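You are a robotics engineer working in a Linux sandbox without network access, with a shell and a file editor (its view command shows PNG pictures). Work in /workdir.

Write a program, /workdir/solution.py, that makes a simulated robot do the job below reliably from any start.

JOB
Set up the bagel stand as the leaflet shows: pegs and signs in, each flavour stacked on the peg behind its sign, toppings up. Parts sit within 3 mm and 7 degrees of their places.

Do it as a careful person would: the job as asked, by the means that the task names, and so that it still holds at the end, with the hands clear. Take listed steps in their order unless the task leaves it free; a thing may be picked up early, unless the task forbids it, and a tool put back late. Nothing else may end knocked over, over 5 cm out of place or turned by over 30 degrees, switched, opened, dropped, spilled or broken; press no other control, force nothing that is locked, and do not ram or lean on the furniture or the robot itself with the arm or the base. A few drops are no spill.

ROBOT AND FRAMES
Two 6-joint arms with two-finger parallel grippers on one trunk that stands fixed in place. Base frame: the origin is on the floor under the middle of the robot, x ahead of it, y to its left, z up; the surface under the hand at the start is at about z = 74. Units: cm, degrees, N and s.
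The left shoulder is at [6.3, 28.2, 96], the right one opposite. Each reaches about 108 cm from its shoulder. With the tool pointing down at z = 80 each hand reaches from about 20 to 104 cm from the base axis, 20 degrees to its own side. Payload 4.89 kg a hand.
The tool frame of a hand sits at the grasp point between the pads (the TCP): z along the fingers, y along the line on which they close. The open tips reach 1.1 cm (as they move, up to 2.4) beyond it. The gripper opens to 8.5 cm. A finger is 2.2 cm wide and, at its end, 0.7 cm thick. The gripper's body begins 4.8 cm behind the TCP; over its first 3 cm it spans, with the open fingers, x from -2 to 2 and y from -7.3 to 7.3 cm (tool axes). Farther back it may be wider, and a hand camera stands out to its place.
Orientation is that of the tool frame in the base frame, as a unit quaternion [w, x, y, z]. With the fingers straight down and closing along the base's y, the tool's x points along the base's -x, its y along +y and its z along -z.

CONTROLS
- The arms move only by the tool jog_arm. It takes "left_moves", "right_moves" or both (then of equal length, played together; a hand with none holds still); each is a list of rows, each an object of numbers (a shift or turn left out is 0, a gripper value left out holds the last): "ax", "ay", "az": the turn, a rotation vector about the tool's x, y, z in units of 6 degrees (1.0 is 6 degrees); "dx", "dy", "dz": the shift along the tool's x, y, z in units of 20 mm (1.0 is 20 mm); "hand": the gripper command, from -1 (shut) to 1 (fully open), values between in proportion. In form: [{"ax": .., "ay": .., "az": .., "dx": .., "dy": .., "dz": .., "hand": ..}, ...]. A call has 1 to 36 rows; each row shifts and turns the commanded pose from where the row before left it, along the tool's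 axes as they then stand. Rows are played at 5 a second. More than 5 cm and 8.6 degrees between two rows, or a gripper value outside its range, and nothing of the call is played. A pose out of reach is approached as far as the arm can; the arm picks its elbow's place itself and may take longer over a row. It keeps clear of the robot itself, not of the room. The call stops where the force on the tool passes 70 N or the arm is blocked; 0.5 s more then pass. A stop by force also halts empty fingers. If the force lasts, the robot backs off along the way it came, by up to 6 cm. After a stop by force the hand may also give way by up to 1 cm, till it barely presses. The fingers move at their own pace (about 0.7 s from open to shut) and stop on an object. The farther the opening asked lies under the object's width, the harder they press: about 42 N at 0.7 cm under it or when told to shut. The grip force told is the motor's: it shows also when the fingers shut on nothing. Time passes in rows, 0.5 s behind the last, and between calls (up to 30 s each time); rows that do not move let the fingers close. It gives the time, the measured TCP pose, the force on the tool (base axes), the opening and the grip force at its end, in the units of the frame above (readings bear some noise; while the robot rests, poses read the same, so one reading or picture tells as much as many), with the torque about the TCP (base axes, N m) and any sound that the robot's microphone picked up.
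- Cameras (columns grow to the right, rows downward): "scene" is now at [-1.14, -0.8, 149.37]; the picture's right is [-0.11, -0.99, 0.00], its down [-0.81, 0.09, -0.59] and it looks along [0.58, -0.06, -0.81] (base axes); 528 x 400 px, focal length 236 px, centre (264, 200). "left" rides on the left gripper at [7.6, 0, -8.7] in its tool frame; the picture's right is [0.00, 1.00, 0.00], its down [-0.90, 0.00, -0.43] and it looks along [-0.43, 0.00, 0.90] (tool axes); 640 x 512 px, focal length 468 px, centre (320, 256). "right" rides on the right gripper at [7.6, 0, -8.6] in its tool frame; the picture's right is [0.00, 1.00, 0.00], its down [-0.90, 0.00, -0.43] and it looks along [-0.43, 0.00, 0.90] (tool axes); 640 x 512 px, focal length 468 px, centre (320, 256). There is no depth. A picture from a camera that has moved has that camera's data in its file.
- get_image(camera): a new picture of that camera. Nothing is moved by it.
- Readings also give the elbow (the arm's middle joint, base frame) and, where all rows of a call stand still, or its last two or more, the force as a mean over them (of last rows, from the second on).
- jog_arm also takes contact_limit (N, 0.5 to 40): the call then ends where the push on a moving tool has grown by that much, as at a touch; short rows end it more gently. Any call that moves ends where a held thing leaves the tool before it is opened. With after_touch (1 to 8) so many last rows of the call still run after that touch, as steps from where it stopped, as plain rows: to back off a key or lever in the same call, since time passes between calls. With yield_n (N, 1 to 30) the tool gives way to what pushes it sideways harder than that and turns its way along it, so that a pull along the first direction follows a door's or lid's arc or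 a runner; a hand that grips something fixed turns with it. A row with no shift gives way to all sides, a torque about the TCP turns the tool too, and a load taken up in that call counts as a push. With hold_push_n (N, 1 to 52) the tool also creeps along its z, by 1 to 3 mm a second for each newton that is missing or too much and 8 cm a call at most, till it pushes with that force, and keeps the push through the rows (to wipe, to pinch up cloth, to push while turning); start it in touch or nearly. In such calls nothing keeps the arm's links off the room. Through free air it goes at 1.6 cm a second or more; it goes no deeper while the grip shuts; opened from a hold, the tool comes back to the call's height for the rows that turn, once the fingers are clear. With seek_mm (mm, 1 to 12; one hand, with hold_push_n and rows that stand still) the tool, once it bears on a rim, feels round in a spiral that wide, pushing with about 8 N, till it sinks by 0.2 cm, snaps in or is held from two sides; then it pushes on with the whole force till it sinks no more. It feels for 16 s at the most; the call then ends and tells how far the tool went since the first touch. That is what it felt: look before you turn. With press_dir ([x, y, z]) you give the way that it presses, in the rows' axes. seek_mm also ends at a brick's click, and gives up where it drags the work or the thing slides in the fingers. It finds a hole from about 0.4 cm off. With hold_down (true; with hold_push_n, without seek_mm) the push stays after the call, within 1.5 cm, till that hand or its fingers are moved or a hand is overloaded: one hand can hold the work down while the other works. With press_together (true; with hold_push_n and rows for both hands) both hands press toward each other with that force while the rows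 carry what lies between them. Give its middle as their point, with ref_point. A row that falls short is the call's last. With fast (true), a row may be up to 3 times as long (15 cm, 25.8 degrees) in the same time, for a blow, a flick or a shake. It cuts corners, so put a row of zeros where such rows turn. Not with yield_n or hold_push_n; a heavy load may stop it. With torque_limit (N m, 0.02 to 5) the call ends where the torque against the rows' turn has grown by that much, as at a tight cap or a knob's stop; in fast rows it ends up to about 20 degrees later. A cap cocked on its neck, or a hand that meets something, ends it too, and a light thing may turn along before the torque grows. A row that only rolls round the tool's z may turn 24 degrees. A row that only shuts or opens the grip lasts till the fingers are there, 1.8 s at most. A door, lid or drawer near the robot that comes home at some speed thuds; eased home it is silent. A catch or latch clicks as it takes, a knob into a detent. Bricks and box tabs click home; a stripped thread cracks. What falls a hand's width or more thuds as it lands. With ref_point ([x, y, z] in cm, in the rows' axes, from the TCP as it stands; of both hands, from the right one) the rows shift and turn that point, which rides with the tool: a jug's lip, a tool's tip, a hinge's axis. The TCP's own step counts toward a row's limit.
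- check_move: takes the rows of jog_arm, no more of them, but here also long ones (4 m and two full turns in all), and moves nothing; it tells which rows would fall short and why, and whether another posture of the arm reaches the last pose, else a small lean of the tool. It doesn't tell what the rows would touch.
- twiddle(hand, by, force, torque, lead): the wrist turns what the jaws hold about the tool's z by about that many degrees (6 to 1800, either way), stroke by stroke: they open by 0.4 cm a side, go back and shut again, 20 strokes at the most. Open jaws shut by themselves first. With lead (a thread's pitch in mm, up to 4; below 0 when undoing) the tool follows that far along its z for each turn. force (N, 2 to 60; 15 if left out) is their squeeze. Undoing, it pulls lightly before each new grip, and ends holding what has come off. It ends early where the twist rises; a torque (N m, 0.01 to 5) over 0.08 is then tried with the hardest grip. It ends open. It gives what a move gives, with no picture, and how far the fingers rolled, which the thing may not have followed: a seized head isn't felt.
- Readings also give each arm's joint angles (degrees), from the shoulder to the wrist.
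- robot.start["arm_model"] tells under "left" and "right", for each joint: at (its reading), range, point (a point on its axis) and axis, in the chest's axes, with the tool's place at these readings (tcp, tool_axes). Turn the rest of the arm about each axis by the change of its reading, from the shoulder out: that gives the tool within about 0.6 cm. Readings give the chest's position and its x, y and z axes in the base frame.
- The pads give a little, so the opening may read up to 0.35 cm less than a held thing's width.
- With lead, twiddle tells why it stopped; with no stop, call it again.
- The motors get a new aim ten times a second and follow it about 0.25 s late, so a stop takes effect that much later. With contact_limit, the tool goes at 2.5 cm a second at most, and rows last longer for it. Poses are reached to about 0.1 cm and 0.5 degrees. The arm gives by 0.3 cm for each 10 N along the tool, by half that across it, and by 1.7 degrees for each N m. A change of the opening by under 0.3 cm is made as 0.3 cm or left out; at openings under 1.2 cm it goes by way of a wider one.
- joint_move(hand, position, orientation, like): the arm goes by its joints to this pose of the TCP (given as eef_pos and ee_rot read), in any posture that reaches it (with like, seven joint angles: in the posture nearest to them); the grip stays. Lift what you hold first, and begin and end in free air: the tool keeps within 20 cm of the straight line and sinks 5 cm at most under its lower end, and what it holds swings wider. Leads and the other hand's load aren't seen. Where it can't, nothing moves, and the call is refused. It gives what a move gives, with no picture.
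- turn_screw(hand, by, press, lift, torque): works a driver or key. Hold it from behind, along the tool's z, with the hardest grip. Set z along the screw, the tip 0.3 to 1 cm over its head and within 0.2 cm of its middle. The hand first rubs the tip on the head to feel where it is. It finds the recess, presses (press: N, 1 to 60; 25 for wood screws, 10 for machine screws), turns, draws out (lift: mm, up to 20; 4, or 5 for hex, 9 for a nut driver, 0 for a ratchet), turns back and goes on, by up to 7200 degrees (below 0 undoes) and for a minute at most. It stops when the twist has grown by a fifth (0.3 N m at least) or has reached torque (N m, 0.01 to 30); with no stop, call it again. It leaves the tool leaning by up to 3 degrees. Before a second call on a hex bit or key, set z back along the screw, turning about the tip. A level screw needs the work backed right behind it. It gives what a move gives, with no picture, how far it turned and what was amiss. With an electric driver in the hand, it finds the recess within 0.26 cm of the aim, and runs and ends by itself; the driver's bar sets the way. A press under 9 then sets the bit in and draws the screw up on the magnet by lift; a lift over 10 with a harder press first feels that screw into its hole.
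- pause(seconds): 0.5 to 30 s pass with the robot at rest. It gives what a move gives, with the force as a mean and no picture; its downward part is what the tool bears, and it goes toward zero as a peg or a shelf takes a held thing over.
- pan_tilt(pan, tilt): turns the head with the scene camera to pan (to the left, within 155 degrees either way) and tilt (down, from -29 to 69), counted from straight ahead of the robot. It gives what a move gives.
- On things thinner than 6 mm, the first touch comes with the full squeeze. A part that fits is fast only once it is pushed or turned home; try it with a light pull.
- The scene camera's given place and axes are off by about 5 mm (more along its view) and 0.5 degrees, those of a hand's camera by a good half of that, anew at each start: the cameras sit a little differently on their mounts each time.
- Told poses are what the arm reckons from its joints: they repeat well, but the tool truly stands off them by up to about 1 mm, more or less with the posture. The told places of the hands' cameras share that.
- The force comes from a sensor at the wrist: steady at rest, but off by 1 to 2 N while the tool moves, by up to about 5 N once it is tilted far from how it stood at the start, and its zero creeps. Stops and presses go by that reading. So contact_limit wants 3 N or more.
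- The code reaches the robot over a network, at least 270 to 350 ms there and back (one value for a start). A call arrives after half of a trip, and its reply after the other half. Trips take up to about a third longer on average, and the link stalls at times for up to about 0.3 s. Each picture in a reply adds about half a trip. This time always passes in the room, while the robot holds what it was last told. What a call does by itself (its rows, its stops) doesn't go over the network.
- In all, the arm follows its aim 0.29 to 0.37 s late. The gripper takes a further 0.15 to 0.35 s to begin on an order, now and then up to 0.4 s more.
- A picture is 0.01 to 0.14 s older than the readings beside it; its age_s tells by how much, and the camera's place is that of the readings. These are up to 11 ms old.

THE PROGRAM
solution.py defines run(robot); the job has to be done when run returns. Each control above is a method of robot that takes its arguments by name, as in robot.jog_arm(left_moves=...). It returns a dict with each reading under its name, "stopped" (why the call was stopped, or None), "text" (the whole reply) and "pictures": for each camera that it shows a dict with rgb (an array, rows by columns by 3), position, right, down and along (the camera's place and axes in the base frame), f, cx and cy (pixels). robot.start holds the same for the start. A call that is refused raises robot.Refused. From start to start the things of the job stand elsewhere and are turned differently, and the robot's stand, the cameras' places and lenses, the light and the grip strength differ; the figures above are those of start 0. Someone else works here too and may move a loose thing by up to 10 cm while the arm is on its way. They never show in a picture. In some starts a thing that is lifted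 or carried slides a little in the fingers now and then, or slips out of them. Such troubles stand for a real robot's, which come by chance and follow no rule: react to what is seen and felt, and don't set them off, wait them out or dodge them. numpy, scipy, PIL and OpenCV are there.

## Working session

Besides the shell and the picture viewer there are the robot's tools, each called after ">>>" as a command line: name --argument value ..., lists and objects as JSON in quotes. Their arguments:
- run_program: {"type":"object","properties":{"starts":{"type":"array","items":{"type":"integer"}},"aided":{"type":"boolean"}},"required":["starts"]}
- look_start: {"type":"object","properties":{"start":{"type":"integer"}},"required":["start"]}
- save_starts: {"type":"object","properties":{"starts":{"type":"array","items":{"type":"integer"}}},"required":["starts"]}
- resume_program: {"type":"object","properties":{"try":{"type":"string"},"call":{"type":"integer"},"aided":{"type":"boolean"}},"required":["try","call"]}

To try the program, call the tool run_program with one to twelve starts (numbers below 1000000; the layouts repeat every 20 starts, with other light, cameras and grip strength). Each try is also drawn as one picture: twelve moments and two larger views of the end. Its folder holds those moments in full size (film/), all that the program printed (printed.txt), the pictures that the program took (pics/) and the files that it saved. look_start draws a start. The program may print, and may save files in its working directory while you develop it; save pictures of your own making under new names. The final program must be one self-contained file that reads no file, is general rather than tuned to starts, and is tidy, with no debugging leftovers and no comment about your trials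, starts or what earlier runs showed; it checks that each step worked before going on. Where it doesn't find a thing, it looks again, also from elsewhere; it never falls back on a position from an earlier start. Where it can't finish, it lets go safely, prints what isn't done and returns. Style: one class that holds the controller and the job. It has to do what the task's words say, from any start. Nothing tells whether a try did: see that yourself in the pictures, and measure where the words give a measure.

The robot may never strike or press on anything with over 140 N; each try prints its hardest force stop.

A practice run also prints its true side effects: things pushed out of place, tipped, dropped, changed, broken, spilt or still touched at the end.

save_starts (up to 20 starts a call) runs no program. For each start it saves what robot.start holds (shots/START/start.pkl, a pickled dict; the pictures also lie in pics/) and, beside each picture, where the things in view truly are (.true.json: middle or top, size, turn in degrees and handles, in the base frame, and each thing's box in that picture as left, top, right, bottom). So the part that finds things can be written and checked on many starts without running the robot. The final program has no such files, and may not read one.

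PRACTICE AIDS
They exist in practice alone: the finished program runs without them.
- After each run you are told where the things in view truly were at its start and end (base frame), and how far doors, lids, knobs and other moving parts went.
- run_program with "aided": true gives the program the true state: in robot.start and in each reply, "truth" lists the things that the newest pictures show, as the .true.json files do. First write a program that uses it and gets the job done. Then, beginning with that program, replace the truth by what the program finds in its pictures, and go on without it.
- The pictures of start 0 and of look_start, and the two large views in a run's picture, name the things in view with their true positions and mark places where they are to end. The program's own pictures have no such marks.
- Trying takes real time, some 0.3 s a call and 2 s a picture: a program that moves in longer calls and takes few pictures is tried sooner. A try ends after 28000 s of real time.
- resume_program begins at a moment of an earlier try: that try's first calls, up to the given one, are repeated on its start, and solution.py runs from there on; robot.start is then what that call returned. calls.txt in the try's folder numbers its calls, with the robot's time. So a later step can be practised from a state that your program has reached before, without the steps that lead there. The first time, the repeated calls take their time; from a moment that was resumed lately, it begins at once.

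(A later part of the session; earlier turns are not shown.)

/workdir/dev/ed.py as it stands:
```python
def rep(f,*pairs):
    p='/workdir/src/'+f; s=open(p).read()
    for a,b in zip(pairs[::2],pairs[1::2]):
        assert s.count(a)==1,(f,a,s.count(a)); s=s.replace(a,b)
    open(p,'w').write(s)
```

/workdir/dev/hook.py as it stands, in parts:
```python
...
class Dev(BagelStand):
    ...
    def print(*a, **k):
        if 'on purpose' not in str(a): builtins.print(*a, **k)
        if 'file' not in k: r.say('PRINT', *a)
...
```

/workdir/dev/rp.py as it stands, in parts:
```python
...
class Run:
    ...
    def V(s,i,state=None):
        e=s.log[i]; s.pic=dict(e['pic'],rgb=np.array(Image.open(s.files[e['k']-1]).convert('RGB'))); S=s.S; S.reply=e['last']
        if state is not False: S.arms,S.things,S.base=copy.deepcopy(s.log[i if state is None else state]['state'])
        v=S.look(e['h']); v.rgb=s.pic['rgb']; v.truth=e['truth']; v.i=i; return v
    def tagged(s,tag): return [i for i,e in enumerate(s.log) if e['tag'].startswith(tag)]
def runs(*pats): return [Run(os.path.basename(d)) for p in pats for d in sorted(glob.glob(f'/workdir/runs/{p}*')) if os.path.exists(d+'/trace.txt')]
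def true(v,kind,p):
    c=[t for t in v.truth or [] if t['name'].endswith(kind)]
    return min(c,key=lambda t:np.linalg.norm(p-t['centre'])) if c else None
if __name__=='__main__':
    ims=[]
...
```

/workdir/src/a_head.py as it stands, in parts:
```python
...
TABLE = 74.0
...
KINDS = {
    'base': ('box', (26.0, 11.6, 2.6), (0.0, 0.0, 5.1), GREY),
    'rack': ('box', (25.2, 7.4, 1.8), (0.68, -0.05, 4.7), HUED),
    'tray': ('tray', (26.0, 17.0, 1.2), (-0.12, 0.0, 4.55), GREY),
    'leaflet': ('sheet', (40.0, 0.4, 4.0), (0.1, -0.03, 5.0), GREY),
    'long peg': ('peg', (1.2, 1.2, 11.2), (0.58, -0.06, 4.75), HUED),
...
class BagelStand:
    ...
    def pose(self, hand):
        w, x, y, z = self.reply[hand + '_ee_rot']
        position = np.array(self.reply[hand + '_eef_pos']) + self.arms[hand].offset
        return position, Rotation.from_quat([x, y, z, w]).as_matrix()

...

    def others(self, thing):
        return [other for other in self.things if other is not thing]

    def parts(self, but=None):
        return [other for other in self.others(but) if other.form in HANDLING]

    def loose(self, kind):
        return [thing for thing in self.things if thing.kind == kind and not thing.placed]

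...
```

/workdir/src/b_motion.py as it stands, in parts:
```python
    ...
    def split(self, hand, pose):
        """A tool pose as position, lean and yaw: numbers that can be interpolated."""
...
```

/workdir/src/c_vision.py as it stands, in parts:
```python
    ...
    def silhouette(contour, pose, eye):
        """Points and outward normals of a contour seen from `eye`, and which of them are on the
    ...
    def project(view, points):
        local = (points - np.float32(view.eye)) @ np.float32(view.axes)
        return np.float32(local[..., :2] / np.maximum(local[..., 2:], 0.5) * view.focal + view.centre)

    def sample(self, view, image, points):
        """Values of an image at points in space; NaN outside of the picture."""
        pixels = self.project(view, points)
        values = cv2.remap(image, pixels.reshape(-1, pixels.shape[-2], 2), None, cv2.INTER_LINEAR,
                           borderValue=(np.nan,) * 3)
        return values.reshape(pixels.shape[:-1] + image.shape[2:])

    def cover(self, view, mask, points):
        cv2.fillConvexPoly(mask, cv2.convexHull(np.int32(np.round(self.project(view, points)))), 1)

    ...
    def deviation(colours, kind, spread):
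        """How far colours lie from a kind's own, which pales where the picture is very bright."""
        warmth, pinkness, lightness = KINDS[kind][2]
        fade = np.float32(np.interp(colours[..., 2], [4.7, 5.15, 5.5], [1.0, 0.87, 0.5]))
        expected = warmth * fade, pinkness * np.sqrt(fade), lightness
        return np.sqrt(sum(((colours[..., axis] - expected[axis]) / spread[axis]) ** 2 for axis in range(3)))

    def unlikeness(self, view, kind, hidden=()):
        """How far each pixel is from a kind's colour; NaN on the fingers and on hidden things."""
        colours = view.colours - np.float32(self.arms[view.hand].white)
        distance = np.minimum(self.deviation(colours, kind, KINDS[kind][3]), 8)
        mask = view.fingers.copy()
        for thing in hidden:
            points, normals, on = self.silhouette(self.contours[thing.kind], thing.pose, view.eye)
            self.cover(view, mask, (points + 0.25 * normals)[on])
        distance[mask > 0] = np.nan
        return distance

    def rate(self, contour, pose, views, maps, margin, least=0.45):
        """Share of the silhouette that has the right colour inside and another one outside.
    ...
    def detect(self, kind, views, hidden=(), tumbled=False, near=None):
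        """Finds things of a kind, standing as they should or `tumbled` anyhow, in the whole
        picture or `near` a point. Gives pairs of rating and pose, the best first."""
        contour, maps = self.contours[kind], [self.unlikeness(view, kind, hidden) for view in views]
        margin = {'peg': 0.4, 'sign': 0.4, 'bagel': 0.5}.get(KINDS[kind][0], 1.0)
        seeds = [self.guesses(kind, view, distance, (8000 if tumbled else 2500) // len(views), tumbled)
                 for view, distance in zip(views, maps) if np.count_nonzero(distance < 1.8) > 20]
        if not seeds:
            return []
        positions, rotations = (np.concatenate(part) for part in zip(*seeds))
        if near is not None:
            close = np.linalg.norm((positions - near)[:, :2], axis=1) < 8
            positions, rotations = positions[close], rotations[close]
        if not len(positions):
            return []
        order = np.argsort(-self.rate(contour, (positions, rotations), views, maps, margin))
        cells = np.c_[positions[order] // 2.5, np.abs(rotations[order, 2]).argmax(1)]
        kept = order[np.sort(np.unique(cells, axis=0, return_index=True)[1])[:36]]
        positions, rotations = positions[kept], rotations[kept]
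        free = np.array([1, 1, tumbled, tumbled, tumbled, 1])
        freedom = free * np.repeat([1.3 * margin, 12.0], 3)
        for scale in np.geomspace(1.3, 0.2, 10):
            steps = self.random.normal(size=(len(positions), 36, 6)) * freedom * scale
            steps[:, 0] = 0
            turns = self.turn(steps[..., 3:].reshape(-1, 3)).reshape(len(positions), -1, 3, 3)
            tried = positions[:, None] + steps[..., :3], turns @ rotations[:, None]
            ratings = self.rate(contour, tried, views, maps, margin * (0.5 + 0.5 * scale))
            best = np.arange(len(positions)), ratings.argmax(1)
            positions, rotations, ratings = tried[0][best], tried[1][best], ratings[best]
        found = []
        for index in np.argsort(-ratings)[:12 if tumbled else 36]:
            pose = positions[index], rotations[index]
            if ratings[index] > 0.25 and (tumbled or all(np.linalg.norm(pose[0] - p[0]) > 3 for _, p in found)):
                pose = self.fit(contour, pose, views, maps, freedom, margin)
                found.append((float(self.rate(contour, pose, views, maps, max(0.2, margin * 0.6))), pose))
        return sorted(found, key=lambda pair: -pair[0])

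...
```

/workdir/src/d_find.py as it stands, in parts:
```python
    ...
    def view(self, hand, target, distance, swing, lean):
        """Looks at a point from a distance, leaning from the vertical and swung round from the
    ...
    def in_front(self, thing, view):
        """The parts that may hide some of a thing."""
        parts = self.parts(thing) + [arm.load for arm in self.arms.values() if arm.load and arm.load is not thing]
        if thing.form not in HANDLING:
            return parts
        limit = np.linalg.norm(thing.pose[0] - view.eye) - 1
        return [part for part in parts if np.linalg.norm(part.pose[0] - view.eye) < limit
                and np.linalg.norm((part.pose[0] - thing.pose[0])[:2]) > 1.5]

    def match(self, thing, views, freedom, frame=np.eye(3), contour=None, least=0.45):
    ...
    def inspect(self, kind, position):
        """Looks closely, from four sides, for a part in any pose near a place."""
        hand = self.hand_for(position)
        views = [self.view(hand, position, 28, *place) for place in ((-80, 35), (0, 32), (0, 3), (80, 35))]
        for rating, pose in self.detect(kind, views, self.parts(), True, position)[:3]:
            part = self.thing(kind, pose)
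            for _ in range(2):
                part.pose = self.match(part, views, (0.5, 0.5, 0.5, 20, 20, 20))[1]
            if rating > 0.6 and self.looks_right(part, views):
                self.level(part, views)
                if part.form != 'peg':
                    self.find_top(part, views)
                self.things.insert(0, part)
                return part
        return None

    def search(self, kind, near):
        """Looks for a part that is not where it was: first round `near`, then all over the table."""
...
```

```bash
cd /workdir/dev; cat um.py | head -20; python3 um.py 'sesame sign' 027_start11:90,91,92,93; cat > u15.py <<'P'
from rp import *
R=Run('027_start11')
for i in (90,91,92,93,114,115,116,117):
    v=R.V(i); S=R.S; t=true(v,'sesame sign',np.array([35,12,74.]))
    p=np.array(t['centre'])+np.mgrid[-1.2:1.3:.2,-1.2:1.3:.2,.2:1].reshape(3,-1).T
    c=S.sample(v,v.colours,p)-S.arms[v.hand].white
    print(i,v.hand,np.nanmedian(c,0),np.median(S.sample(v,np.float32(v.rgb),p),0),np.nanmedian(S.sample(v,S.unlikeness(v,'sesame sign'),p)))
P
python3 u15.py
```

```text
# um.py kind run:i,j ... : picture and unlikeness map
from rp import *
ims=[]; kind=sys.argv[1]
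for a in sys.argv[2:]:
  r,idx=a.split(':'); R=Run(r)
  for i in map(int,idx.split(',')):
    v=R.V(i); S=R.S; print(i,S.arms[v.hand].white)
    ims.append(draw(S,v,[]))
    d=S.unlikeness(v,kind); ims.append(cv2.rotate(cv2.applyColorMap(np.uint8(np.nan_to_num(d,nan=8)*31),cv2.COLORMAP_JET),cv2.ROTATE_180))
sheet(ims[::2]+ims[1::2],2.4/(len(ims)/2) if len(ims)>=6 else .8)
90 [ 0.   -0.03  0.  ]
91 [ 0.   -0.03  0.  ]
92 [ 0.   -0.03  0.  ]
93 [ 0.   -0.03  0.  ]
90 left [ 0.17 -0.05  5.51] [254.56 254.49 213.98] 2.8981113
91 left [ 0.12 -0.03  5.52] [254.44 254.47 224.38] 3.4996214
92 left [ 0.17 -0.05  5.5 ] [254.56 254.59 213.12] 2.8136544
93 left [ 0.19 -0.09  5.48] [247.23 254.43 202.59] 2.3870902
114 right [ 0.65 -0.18  5.27] [248.85 217.   122.26] 1.5804214
115 right [ 0.57 -0.16  5.27] [242.   214.88 128.53] 0.9604405
116 right [ 0.64 -0.17  5.2 ] [230.03 201.4  114.91] 0.9230579
117 right [ 0.59 -0.16  5.19] [225.79 198.87 118.01] 0.68488
```

View /workdir/view/s.png

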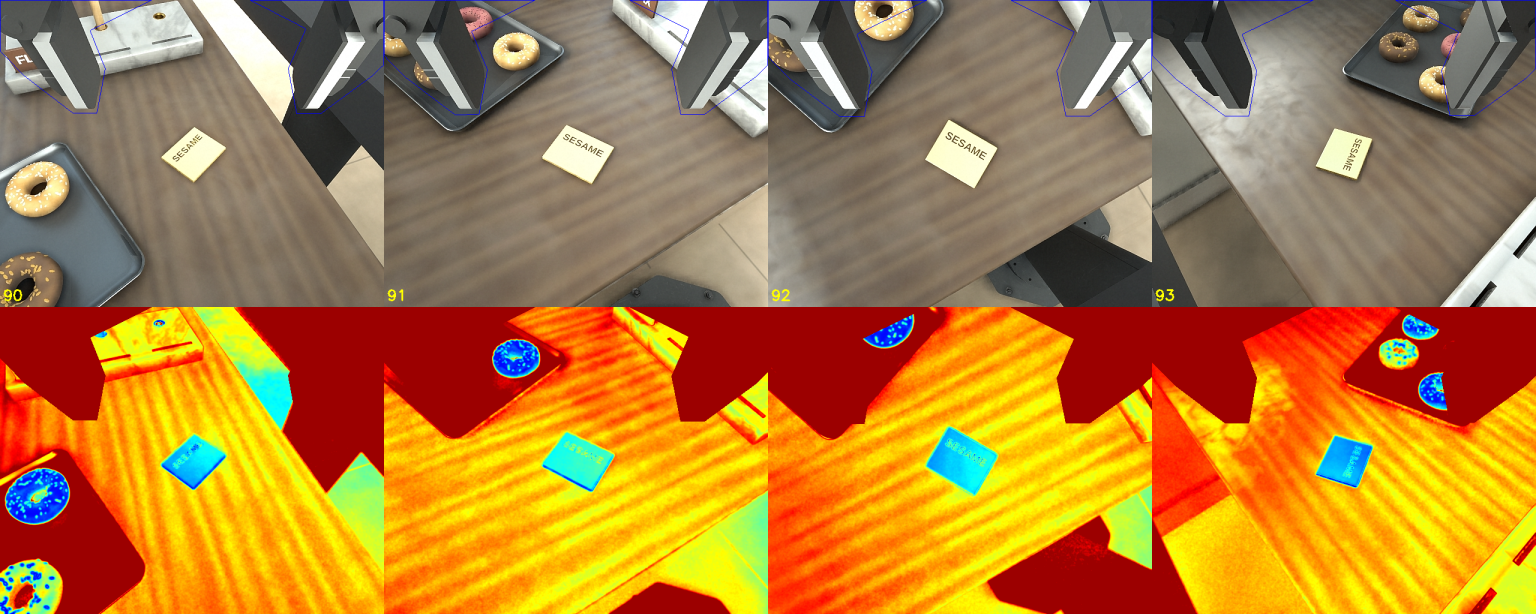

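```bash
cd /workdir/dev; cp -r ../src /tmp/src_before; python3 - <<'P'
from ed import rep
rep('c_vision.py',
'''        fade = np.float32(np.interp(colours[..., 2], [4.7, 5.15, 5.5], [1.0, 0.87, 0.5]))
        expected = warmth * fade, pinkness * np.sqrt(fade), lightness
        return np.sqrt(sum(((colours[..., axis] - expected[axis]) / spread[axis]) ** 2 for axis in range(3)))
''','''        fade = np.float32(np.interp(colours[..., 2], [4.7, 5.15, 5.5], [1.0, 0.87, 0.5]))
        clipped = np.clip(1 - (colours[..., 2] - 5.44) * 8, 0.5, 1) if warmth > 0.3 else 1
        misses = (colours[..., 0] / clipped - warmth * fade, colours[..., 1] / clipped - pinkness * np.sqrt(fade),
                  colours[..., 2] - lightness)
        return np.sqrt(sum((miss / scale) ** 2 for miss, scale in zip(misses, spread)))

    def outline(self, view, things):
        """Mask of the pixels that some things may take up."""
        mask = np.zeros_like(view.fingers)
        for thing in things:
            points, normals, on = self.silhouette(self.contours[thing.kind], thing.pose, view.eye)
            self.cover(view, mask, (points + 0.25 * normals)[on])
        return mask
''',
'''        distance = np.minimum(self.deviation(colours, kind, KINDS[kind][3]), 8)
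        mask = view.fingers.copy()
        for thing in hidden:
            points, normals, on = self.silhouette(self.contours[thing.kind], thing.pose, view.eye)
            self.cover(view, mask, (points + 0.25 * normals)[on])
        distance[mask > 0] = np.nan
        return distance
''','''        distance = np.minimum(self.deviation(colours, kind, KINDS[kind][3]), 8)
        for rack in self.loose('rack') if KINDS[kind][0] == 'peg' else ():
            # The rack is of the same wood: in front of it a peg shows only as a pale ridge.
            width = int(RW * view.focal / np.linalg.norm(rack.pose[0] - view.eye)) | 1
            ridge = cv2.morphologyEx(colours[..., 2] - RA * colours[..., 0], cv2.MORPH_TOPHAT, np.ones((width, width)))
            distance = np.hypot(distance, self.outline(view, [rack]) * np.maximum(RP - RP * ridge / RT, 0))
        distance[(view.fingers | self.outline(view, hidden)) > 0] = np.nan
        return distance
''')
P
cat > u16.py <<'P'
from rp import *
import vt
ims=[]
for r,idx in (('027_start3',(46,47,49)),('027_start6',(19,22,49,57))):
  R=Run(r)
  for i in idx:
    v=R.V(i); S=R.S; rack=S.loose('rack')[0]; c=S.project(v,rack.pose[0][None]+2*Z)[0].astype(int); c=np.clip(c,130,[510,382]); sl=np.s_[c[1]-130:c[1]+130,c[0]-130:c[0]+130]
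    row=[v.rgb[sl][:,:,::-1]]
    for par in ((1.6,1,4,.3),(2.6,1,4,.4),(2.0,2,4,.5)):
        vt.RW,vt.RA,vt.RP,vt.RT=par
        row.append(cv2.applyColorMap(np.uint8(np.clip(np.nan_to_num(S.unlikeness(v,'short peg')[sl],nan=8),0,6)*42),cv2.COLORMAP_JET))
    ims.append(np.vstack(row))
cv2.imwrite('../view/s.png',np.hstack(ims))
P
python3 u16.py
```

```text
(no output)
```

View /workdir/view/s.png

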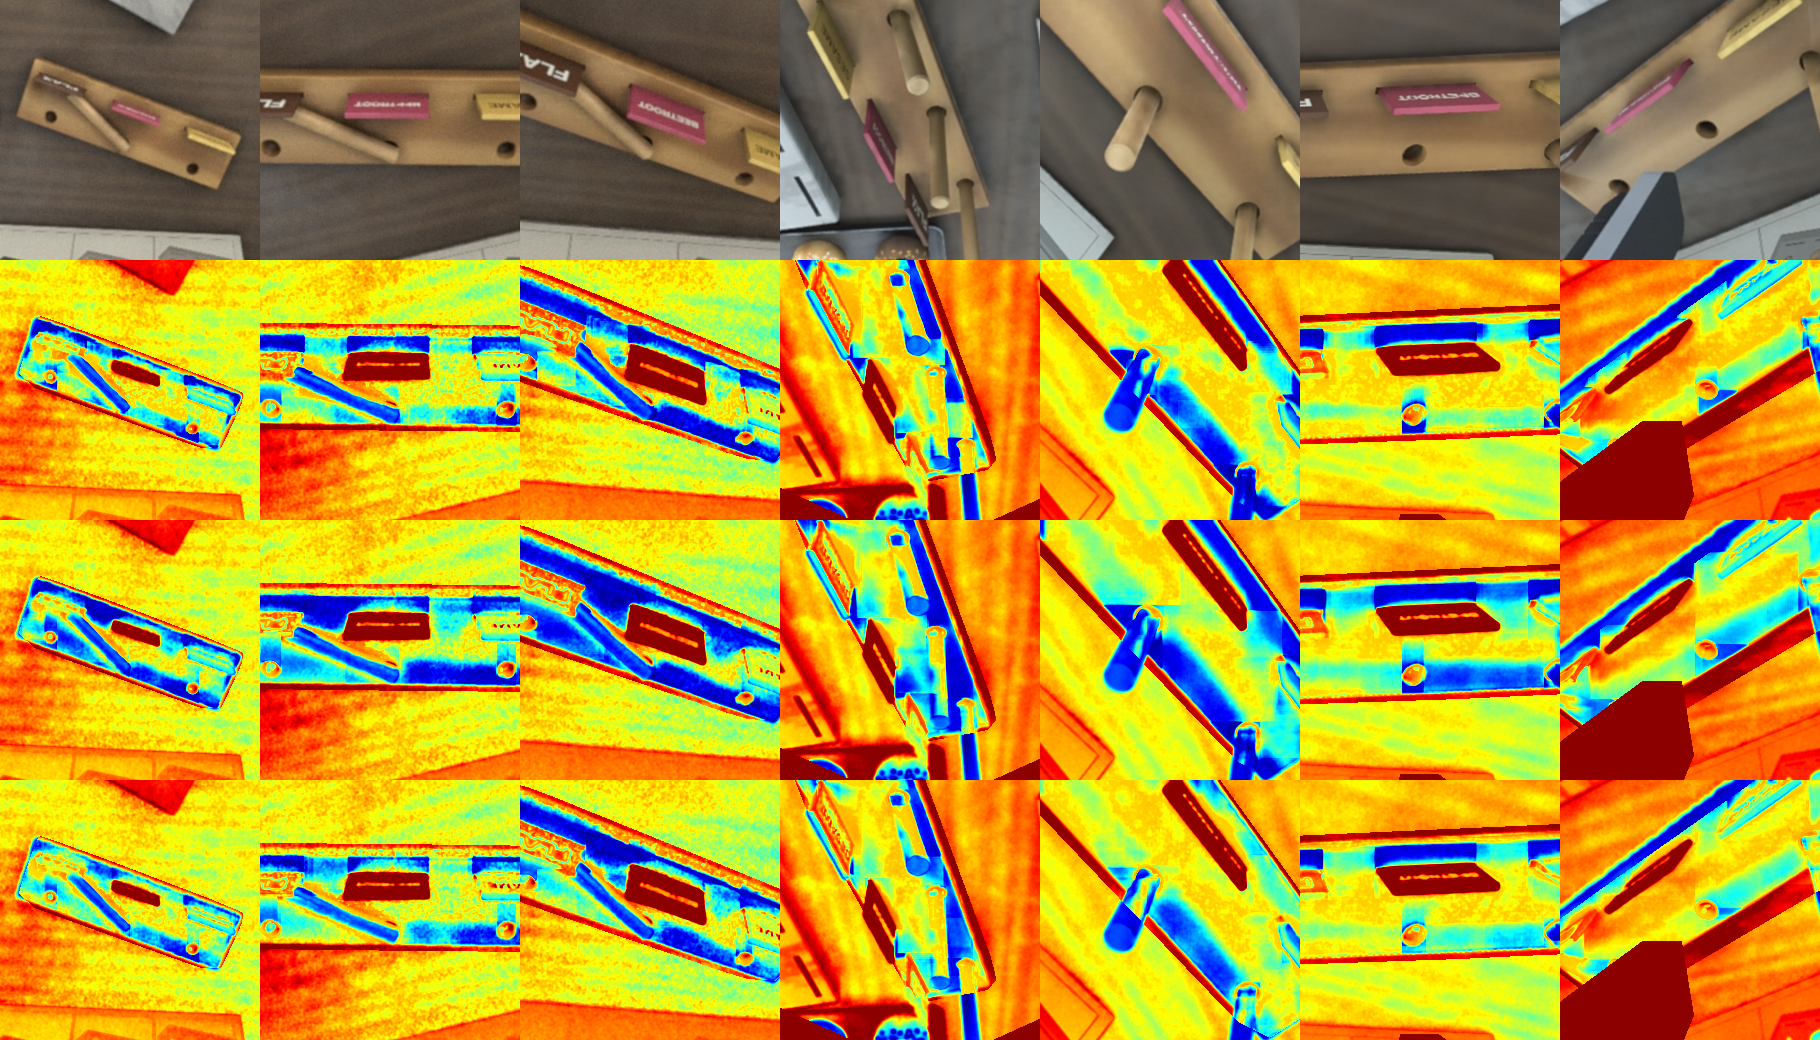

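```bash
cd /workdir/dev; python3 - <<'P'
from ed import rep
rep('c_vision.py',
'''        for rack in self.loose('rack') if KINDS[kind][0] == 'peg' else ():
            # The rack is of the same wood: in front of it a peg shows only as a pale ridge.
            width = int(RW * view.focal / np.linalg.norm(rack.pose[0] - view.eye)) | 1
            ridge = cv2.morphologyEx(colours[..., 2] - RA * colours[..., 0], cv2.MORPH_TOPHAT, np.ones((width, width)))
            distance = np.hypot(distance, self.outline(view, [rack]) * np.maximum(RP - RP * ridge / RT, 0))
''','''        for rack in [thing for thing in hidden if thing.kind == 'rack' and KINDS[kind][0] == 'peg']:
            # The rack is of the same wood: a peg on it shows only by being paler than its shadows.
            paleness = colours[..., 2] - RA * colours[..., 0]
            relief = paleness - cv2.GaussianBlur(paleness, (0, 0), RW * view.focal / np.linalg.norm(rack.pose[0] - view.eye))
            wood = self.outline(view, [rack]) > 0
            distance[wood] = np.maximum(distance, RP - RT * relief)[wood]
            hidden = [thing for thing in hidden if thing is not rack]
''')
P
sed -i "s/((1.6,1,4,.3),(2.6,1,4,.4),(2.0,2,4,.5))/((.5,1,3,12),(.5,2,3,12),(.8,2,3,10))/; s/S.unlikeness(v,'short peg')/S.unlikeness(v,'short peg',S.loose('rack')+[t for t in S.parts() if t.form=='sign'])/" u16.py; python3 u16.py
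```

```text
(no output)
```

View /workdir/view/s.png

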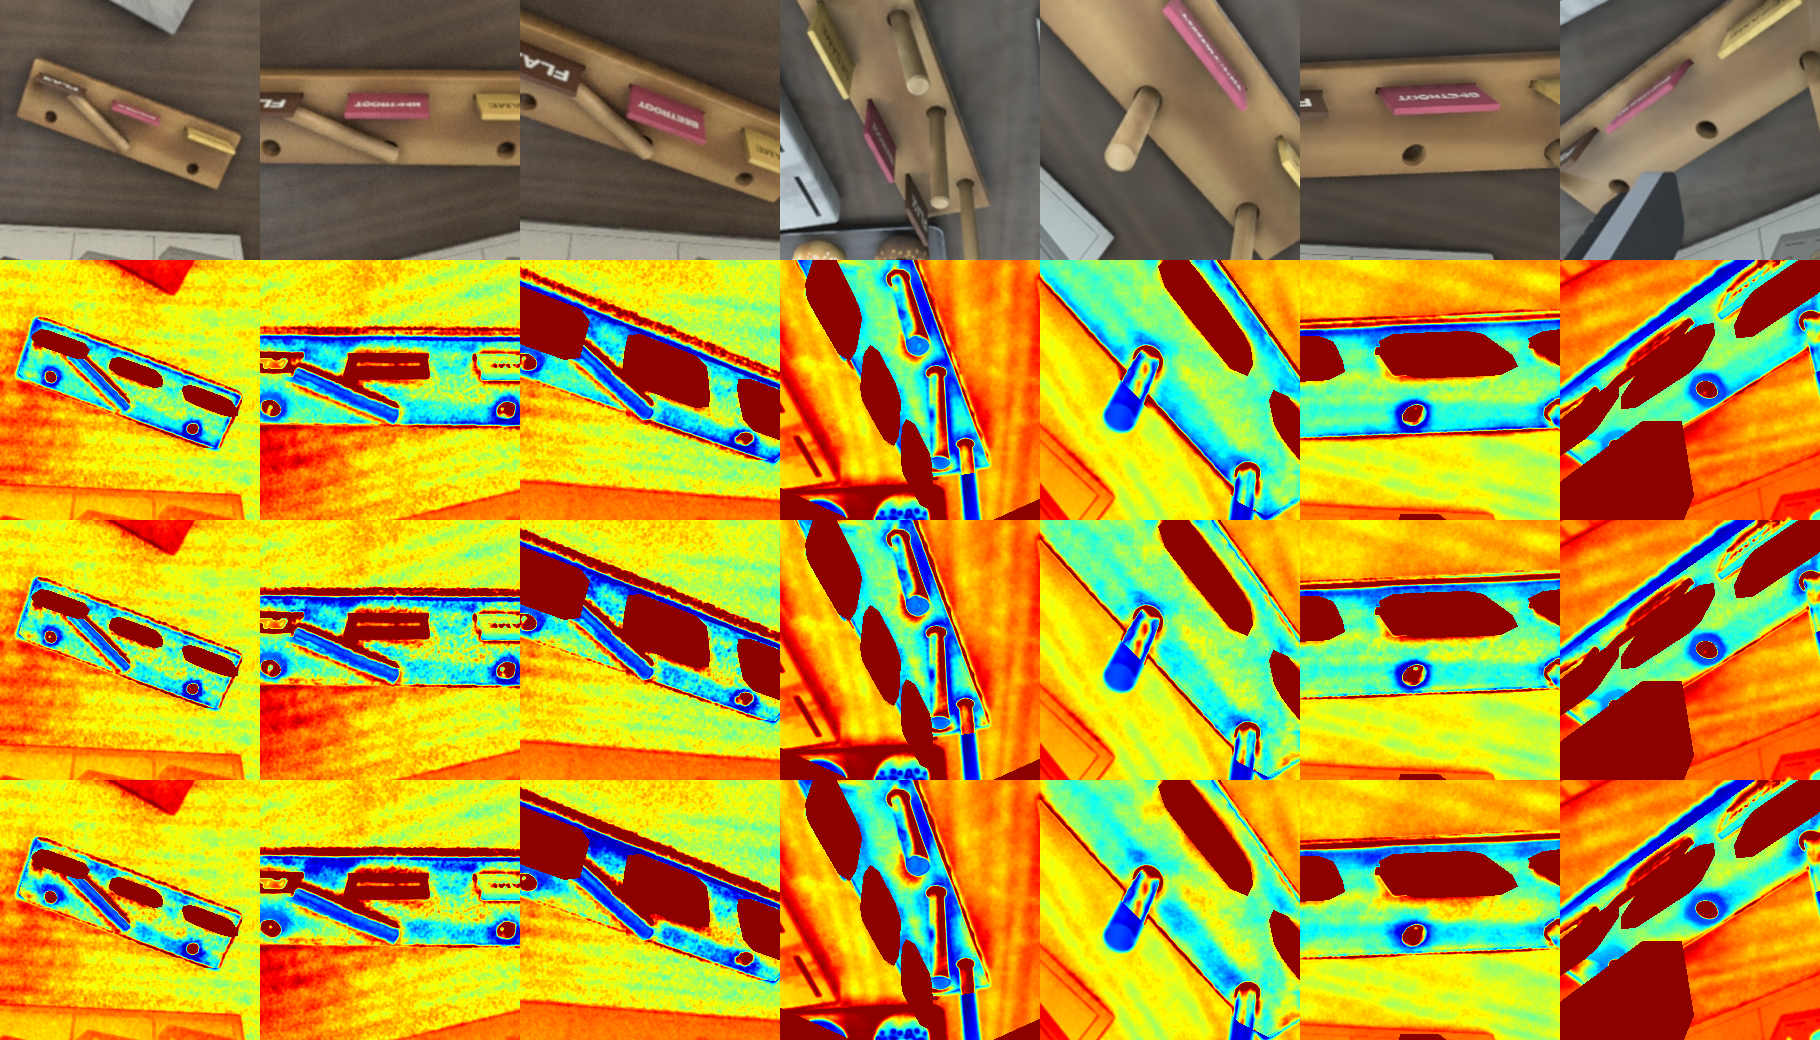

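```bash
cd /workdir/dev; python3 - <<'P'
from ed import rep
rep('c_vision.py',
'''            paleness = colours[..., 2] - RA * colours[..., 0]
            relief = paleness - cv2.GaussianBlur(paleness, (0, 0), RW * view.focal / np.linalg.norm(rack.pose[0] - view.eye))
            wood = self.outline(view, [rack]) > 0
            distance[wood] = np.maximum(distance, RP - RT * relief)[wood]
''','''            paleness, wood = colours[..., 2] - colours[..., 0], self.outline(view, [rack]) > 0
            around = cv2.GaussianBlur(paleness, (0, 0), 0.5 * view.focal / np.linalg.norm(rack.pose[0] - view.eye))
            distance[wood] = np.maximum(distance, 3 + 12 * (around - paleness))[wood]
''',
'''        if near is not None:
            close = np.linalg.norm((positions - near)[:, :2], axis=1) < 8
            positions, rotations = positions[close], rotations[close]
        if not len(positions):
            return []
        order = np.argsort(-self.rate(contour, (positions, rotations), views, maps, margin))
''','''        if near is not None:
            close = np.linalg.norm((positions - near)[:, :2], axis=1) < 8
            positions, rotations = positions[close], rotations[close]
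        if not len(positions):
            return []

        def rate(pose, margin):
            return self.rate(contour, pose, views, maps, margin) * (self.vacant(kind, pose[0]) if tumbled else 1)

        order = np.argsort(-rate((positions, rotations), margin))
''',
'''ratings = self.rate(contour, tried, views, maps, margin * (0.5 + 0.5 * scale))''','''ratings = rate(tried, margin * (0.5 + 0.5 * scale))''',
'''float(self.rate(contour, pose, views, maps, max(0.2, margin * 0.6)))''','''float(rate(pose, max(0.2, margin * 0.6)))''')
rep('a_head.py','''    def others(self, thing):''','''    def vacant(self, kind, positions):
        """Whether a part could have its middle at each of some places."""
        room = positions[..., 2] - TABLE
        for thing in self.things:
            if thing.form in ('box', 'sheet'):
                room = np.minimum(room, self.distance(thing, positions) + 1.2 * (thing.form == 'sheet'))
        return room > min(KINDS[kind][1]) / 2 - 0.25

    def others(self, thing):''')
rep('d_find.py',
'''        return [part for part in parts if np.linalg.norm(part.pose[0] - view.eye) < limit
                and np.linalg.norm((part.pose[0] - thing.pose[0])[:2]) > 1.5]
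''','''        parts = [part for part in parts if np.linalg.norm(part.pose[0] - view.eye) < limit
                 and np.linalg.norm((part.pose[0] - thing.pose[0])[:2]) > 1.5]
        return parts + (self.loose('rack') if thing.form == 'peg' and abs(thing.pose[1][2, 2]) < 0.9 else [])
''',
'''        for rating, pose in self.detect(kind, views, self.parts(), True, position)[:3]:
''','''        hidden = self.parts() + (self.loose('rack') if KINDS[kind][0] == 'peg' else [])
        for rating, pose in self.detect(kind, views, hidden, True, position)[:3]:
''')
P
cat > u17.py <<'P'
# replay of logged inspects
from rp import *
import re,time
def inspects(*pats):
    for R in runs(*pats):
        T=open(R.d+'/trace.txt').read().split('\n'); idx=None
        for l in T:
            m=re.search(r'detect .* \[(\d+), (\d+), (\d+), (\d+)\]',l)
            if m: idx=[int(x) for x in m.groups()]
            m=re.search(r'  inspect (.*?) \[(.*?)\]',l)
            if m: yield R,idx,m[1],np.array(m[2].split(),float)
def replay(R,idx,kind,p):
    V=[R.V(i) for i in idx]; S=R.S; it=iter(V); S.view=lambda *a:next(it); f=S.detect; out=[]
    def det(*a,**k): out[:]=f(*a,**k); return out
    S.detect=det; part=S.inspect(kind,p); del S.detect,S.view
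    T=[t for v in V for t in v.truth or [] if t['name'].endswith(kind)]; q=part.pose[0] if part else p
    t=min(T,key=lambda t:np.linalg.norm(q-t['centre'])) if T else None
    print(R.name,idx[0],kind,'%.2f'%out[0][0] if out else '-', 'err' if part else 'NONE; true at',t and (q-t['centre'] if part else t['centre']),t and t['tilt'],part and '%.0f'%np.degrees(np.arccos(abs(part.pose[1][2,2]))), '' if part or not out else out[0][1][0])
if __name__=='__main__':
    for R,idx,kind,p in inspects(*sys.argv[2:]):
        if sys.argv[1] in kind: replay(R,idx,kind,p)
P
time python3 u17.py peg 024 026 027
```

```text
024_start18 23 short peg 0.97 err [ 0.05 -0.1   0.  ] 90 90 
026_start18 30 short peg 0.95 err [ 0.05 -0.1   0.  ] 90 90 
026_start18 35 short peg 0.97 err [ 0.03 -0.16  0.  ] 90 90 
026_start18 43 short peg 1.00 err [-0.02 -0.04  0.  ] 90 90 
026_start18 50 short peg 1.00 err [-0.01  0.04  0.  ] 90 90 
026_start18 65 short peg 1.00 err [-0.01  0.01  0.  ] 90 90 
027_start11 21 short peg 1.00 err [ 0.06 -0.01  0.  ] 90 90 
027_start11 37 long peg 1.00 err [ 0.08 -0.05  0.  ] 90 90 
027_start11 54 short peg 0.67 err [-5.76 -7.22 -3.46] 12 90 
027_start2 21 short peg 0.95 err [-0.12  0.05 -0.  ] 90 90 
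027_start2 31 short peg 0.98 err [-0.13  0.08 -0.  ] 90 90 
027_start2 41 short peg 1.00 err [-0.09  0.1  -0.  ] 90 90 
027_start2 55 long peg 0.98 err [-0.07  0.11  0.  ] 0 nan 
027_start2 69 short peg 0.98 err [-0.05  0.09  0.  ] 0 0 
027_start3 19 short peg 0.93 err [0.   0.04 0.  ] 90 90 
027_start3 33 long peg 1.00 err [-0.06  0.09  0.  ] 0 0 
027_start3 50 short peg 0.74 err [20.83  2.85 -1.61] 90 34 
027_start6 19 short peg 0.68 err [-0.02  0.04  0.04] 12 12 
027_start6 33 long peg 0.70 err [ 0.03  0.12 -0.08] 15 15 
027_start6 38 long peg 0.77 err [-6.21  1.92 -4.47] 15 89 
027_start6 43 short peg 0.66 err [ 0.07  0.   -0.05] 12 13 
027_start6 48 short peg 0.82 err [  4.8  -19.05   1.98] 12 15 
027_start6 56 short peg 0.76 err [-8.31  0.89 -1.94] 12 89 /workdir/dev/u17.py:18: RuntimeWarning: invalid value encountered in arccos
  print(R.name,idx[0],kind,'%.2f'%out[0][0] if out else '-', 'err' if part else 'NONE; true at',t and (q-t['centre'] if part else t['centre']),t and t['tilt'],part and '%.0f'%np.degrees(np.arccos(abs(part.pose[1][2,2]))), '' if part or not out else out[0][1][0])

real	0m17.031s
user	0m16.478s
sys	0m0.717s
```

```bash
cd /workdir/dev; python3 - <<'P'
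from ed import rep
rep('c_vision.py',
'''        for rack in [thing for thing in hidden if thing.kind == 'rack' and KINDS[kind][0] == 'peg']:
            # The rack is of the same wood: a peg on it shows only by being paler than its shadows.
            paleness, wood = colours[..., 2] - colours[..., 0], self.outline(view, [rack]) > 0
            around = cv2.GaussianBlur(paleness, (0, 0), 0.5 * view.focal / np.linalg.norm(rack.pose[0] - view.eye))
            distance[wood] = np.maximum(distance, 3 + 12 * (around - paleness))[wood]
''','''        for rack in [thing for thing in hidden if thing.kind == 'rack' and KINDS[kind][0] == 'peg']:
            distance = np.maximum(distance, self.relief(view, rack))
''',
'''    def unlikeness(self, view, kind, hidden=()):''','''    def relief(self, view, rack):
        """How unlike a fallen peg each pixel of the rack is. Both are of the same wood: the peg
        shows only by being paler than the shadows beside it."""
        paleness, top = view.colours[..., 2] - view.colours[..., 0], np.zeros_like(view.fingers)
        corners = np.array([(x, y, 1) for x in (-1, 1) for y in (-1, 1)]) * rack.size / 2
        self.cover(view, top, rack.pose[0] + corners @ rack.pose[1].T)
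        width, relief = 0.5 * view.focal / np.linalg.norm(rack.pose[0] - view.eye), np.zeros_like(paleness)
        for face in (top, self.outline(view, [rack]) > top):
            total, weight = (cv2.GaussianBlur(np.float32(face) * values, (0, 0), width) for values in (paleness, 1))
            relief += face * (3 + 12 * (total / (weight + 1e-6) - paleness))
        return relief

    def unlikeness(self, view, kind, hidden=()):''')
P
python3 u17.py peg 027_start11 027_start6 027_start3 2>&1 | grep -v Warn; sed -i "s/for par in .*/for par in [(0,0,0,0)]:/" u16.py; python3 u16.py
```

```text
027_start11 21 short peg 1.00 err [ 0.06 -0.01  0.  ] 90 90 
027_start11 37 long peg 1.00 err [ 0.08 -0.06  0.  ] 90 90 
027_start11 54 short peg 0.47 NONE; true at [65.5, -11.0, 79.2] 12 None [ 59.77 -23.71  77.88]
027_start6 19 short peg 0.70 err [-0.02  0.05  0.04] 12 12 
027_start6 33 long peg 0.68 err [ 0.03  0.11 -0.08] 15 15 
027_start6 38 long peg 0.76 err [-0.02  0.07 -0.04] 15 15 
027_start6 43 short peg 0.70 err [ 0.55  0.07 -0.09] 12 8 
027_start6 48 short peg 0.83 err [  4.8  -19.05   1.98] 12 15 
027_start6 56 short peg 0.76 err [-8.3   0.89 -1.93] 12 89 
027_start3 19 short peg 0.93 err [0.   0.04 0.  ] 90 90 
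027_start3 33 long peg 1.00 err [-0.06  0.09  0.  ] 0 0 
027_start3 50 short peg 0.75 err [20.82  2.85 -1.59] 90 34 
```

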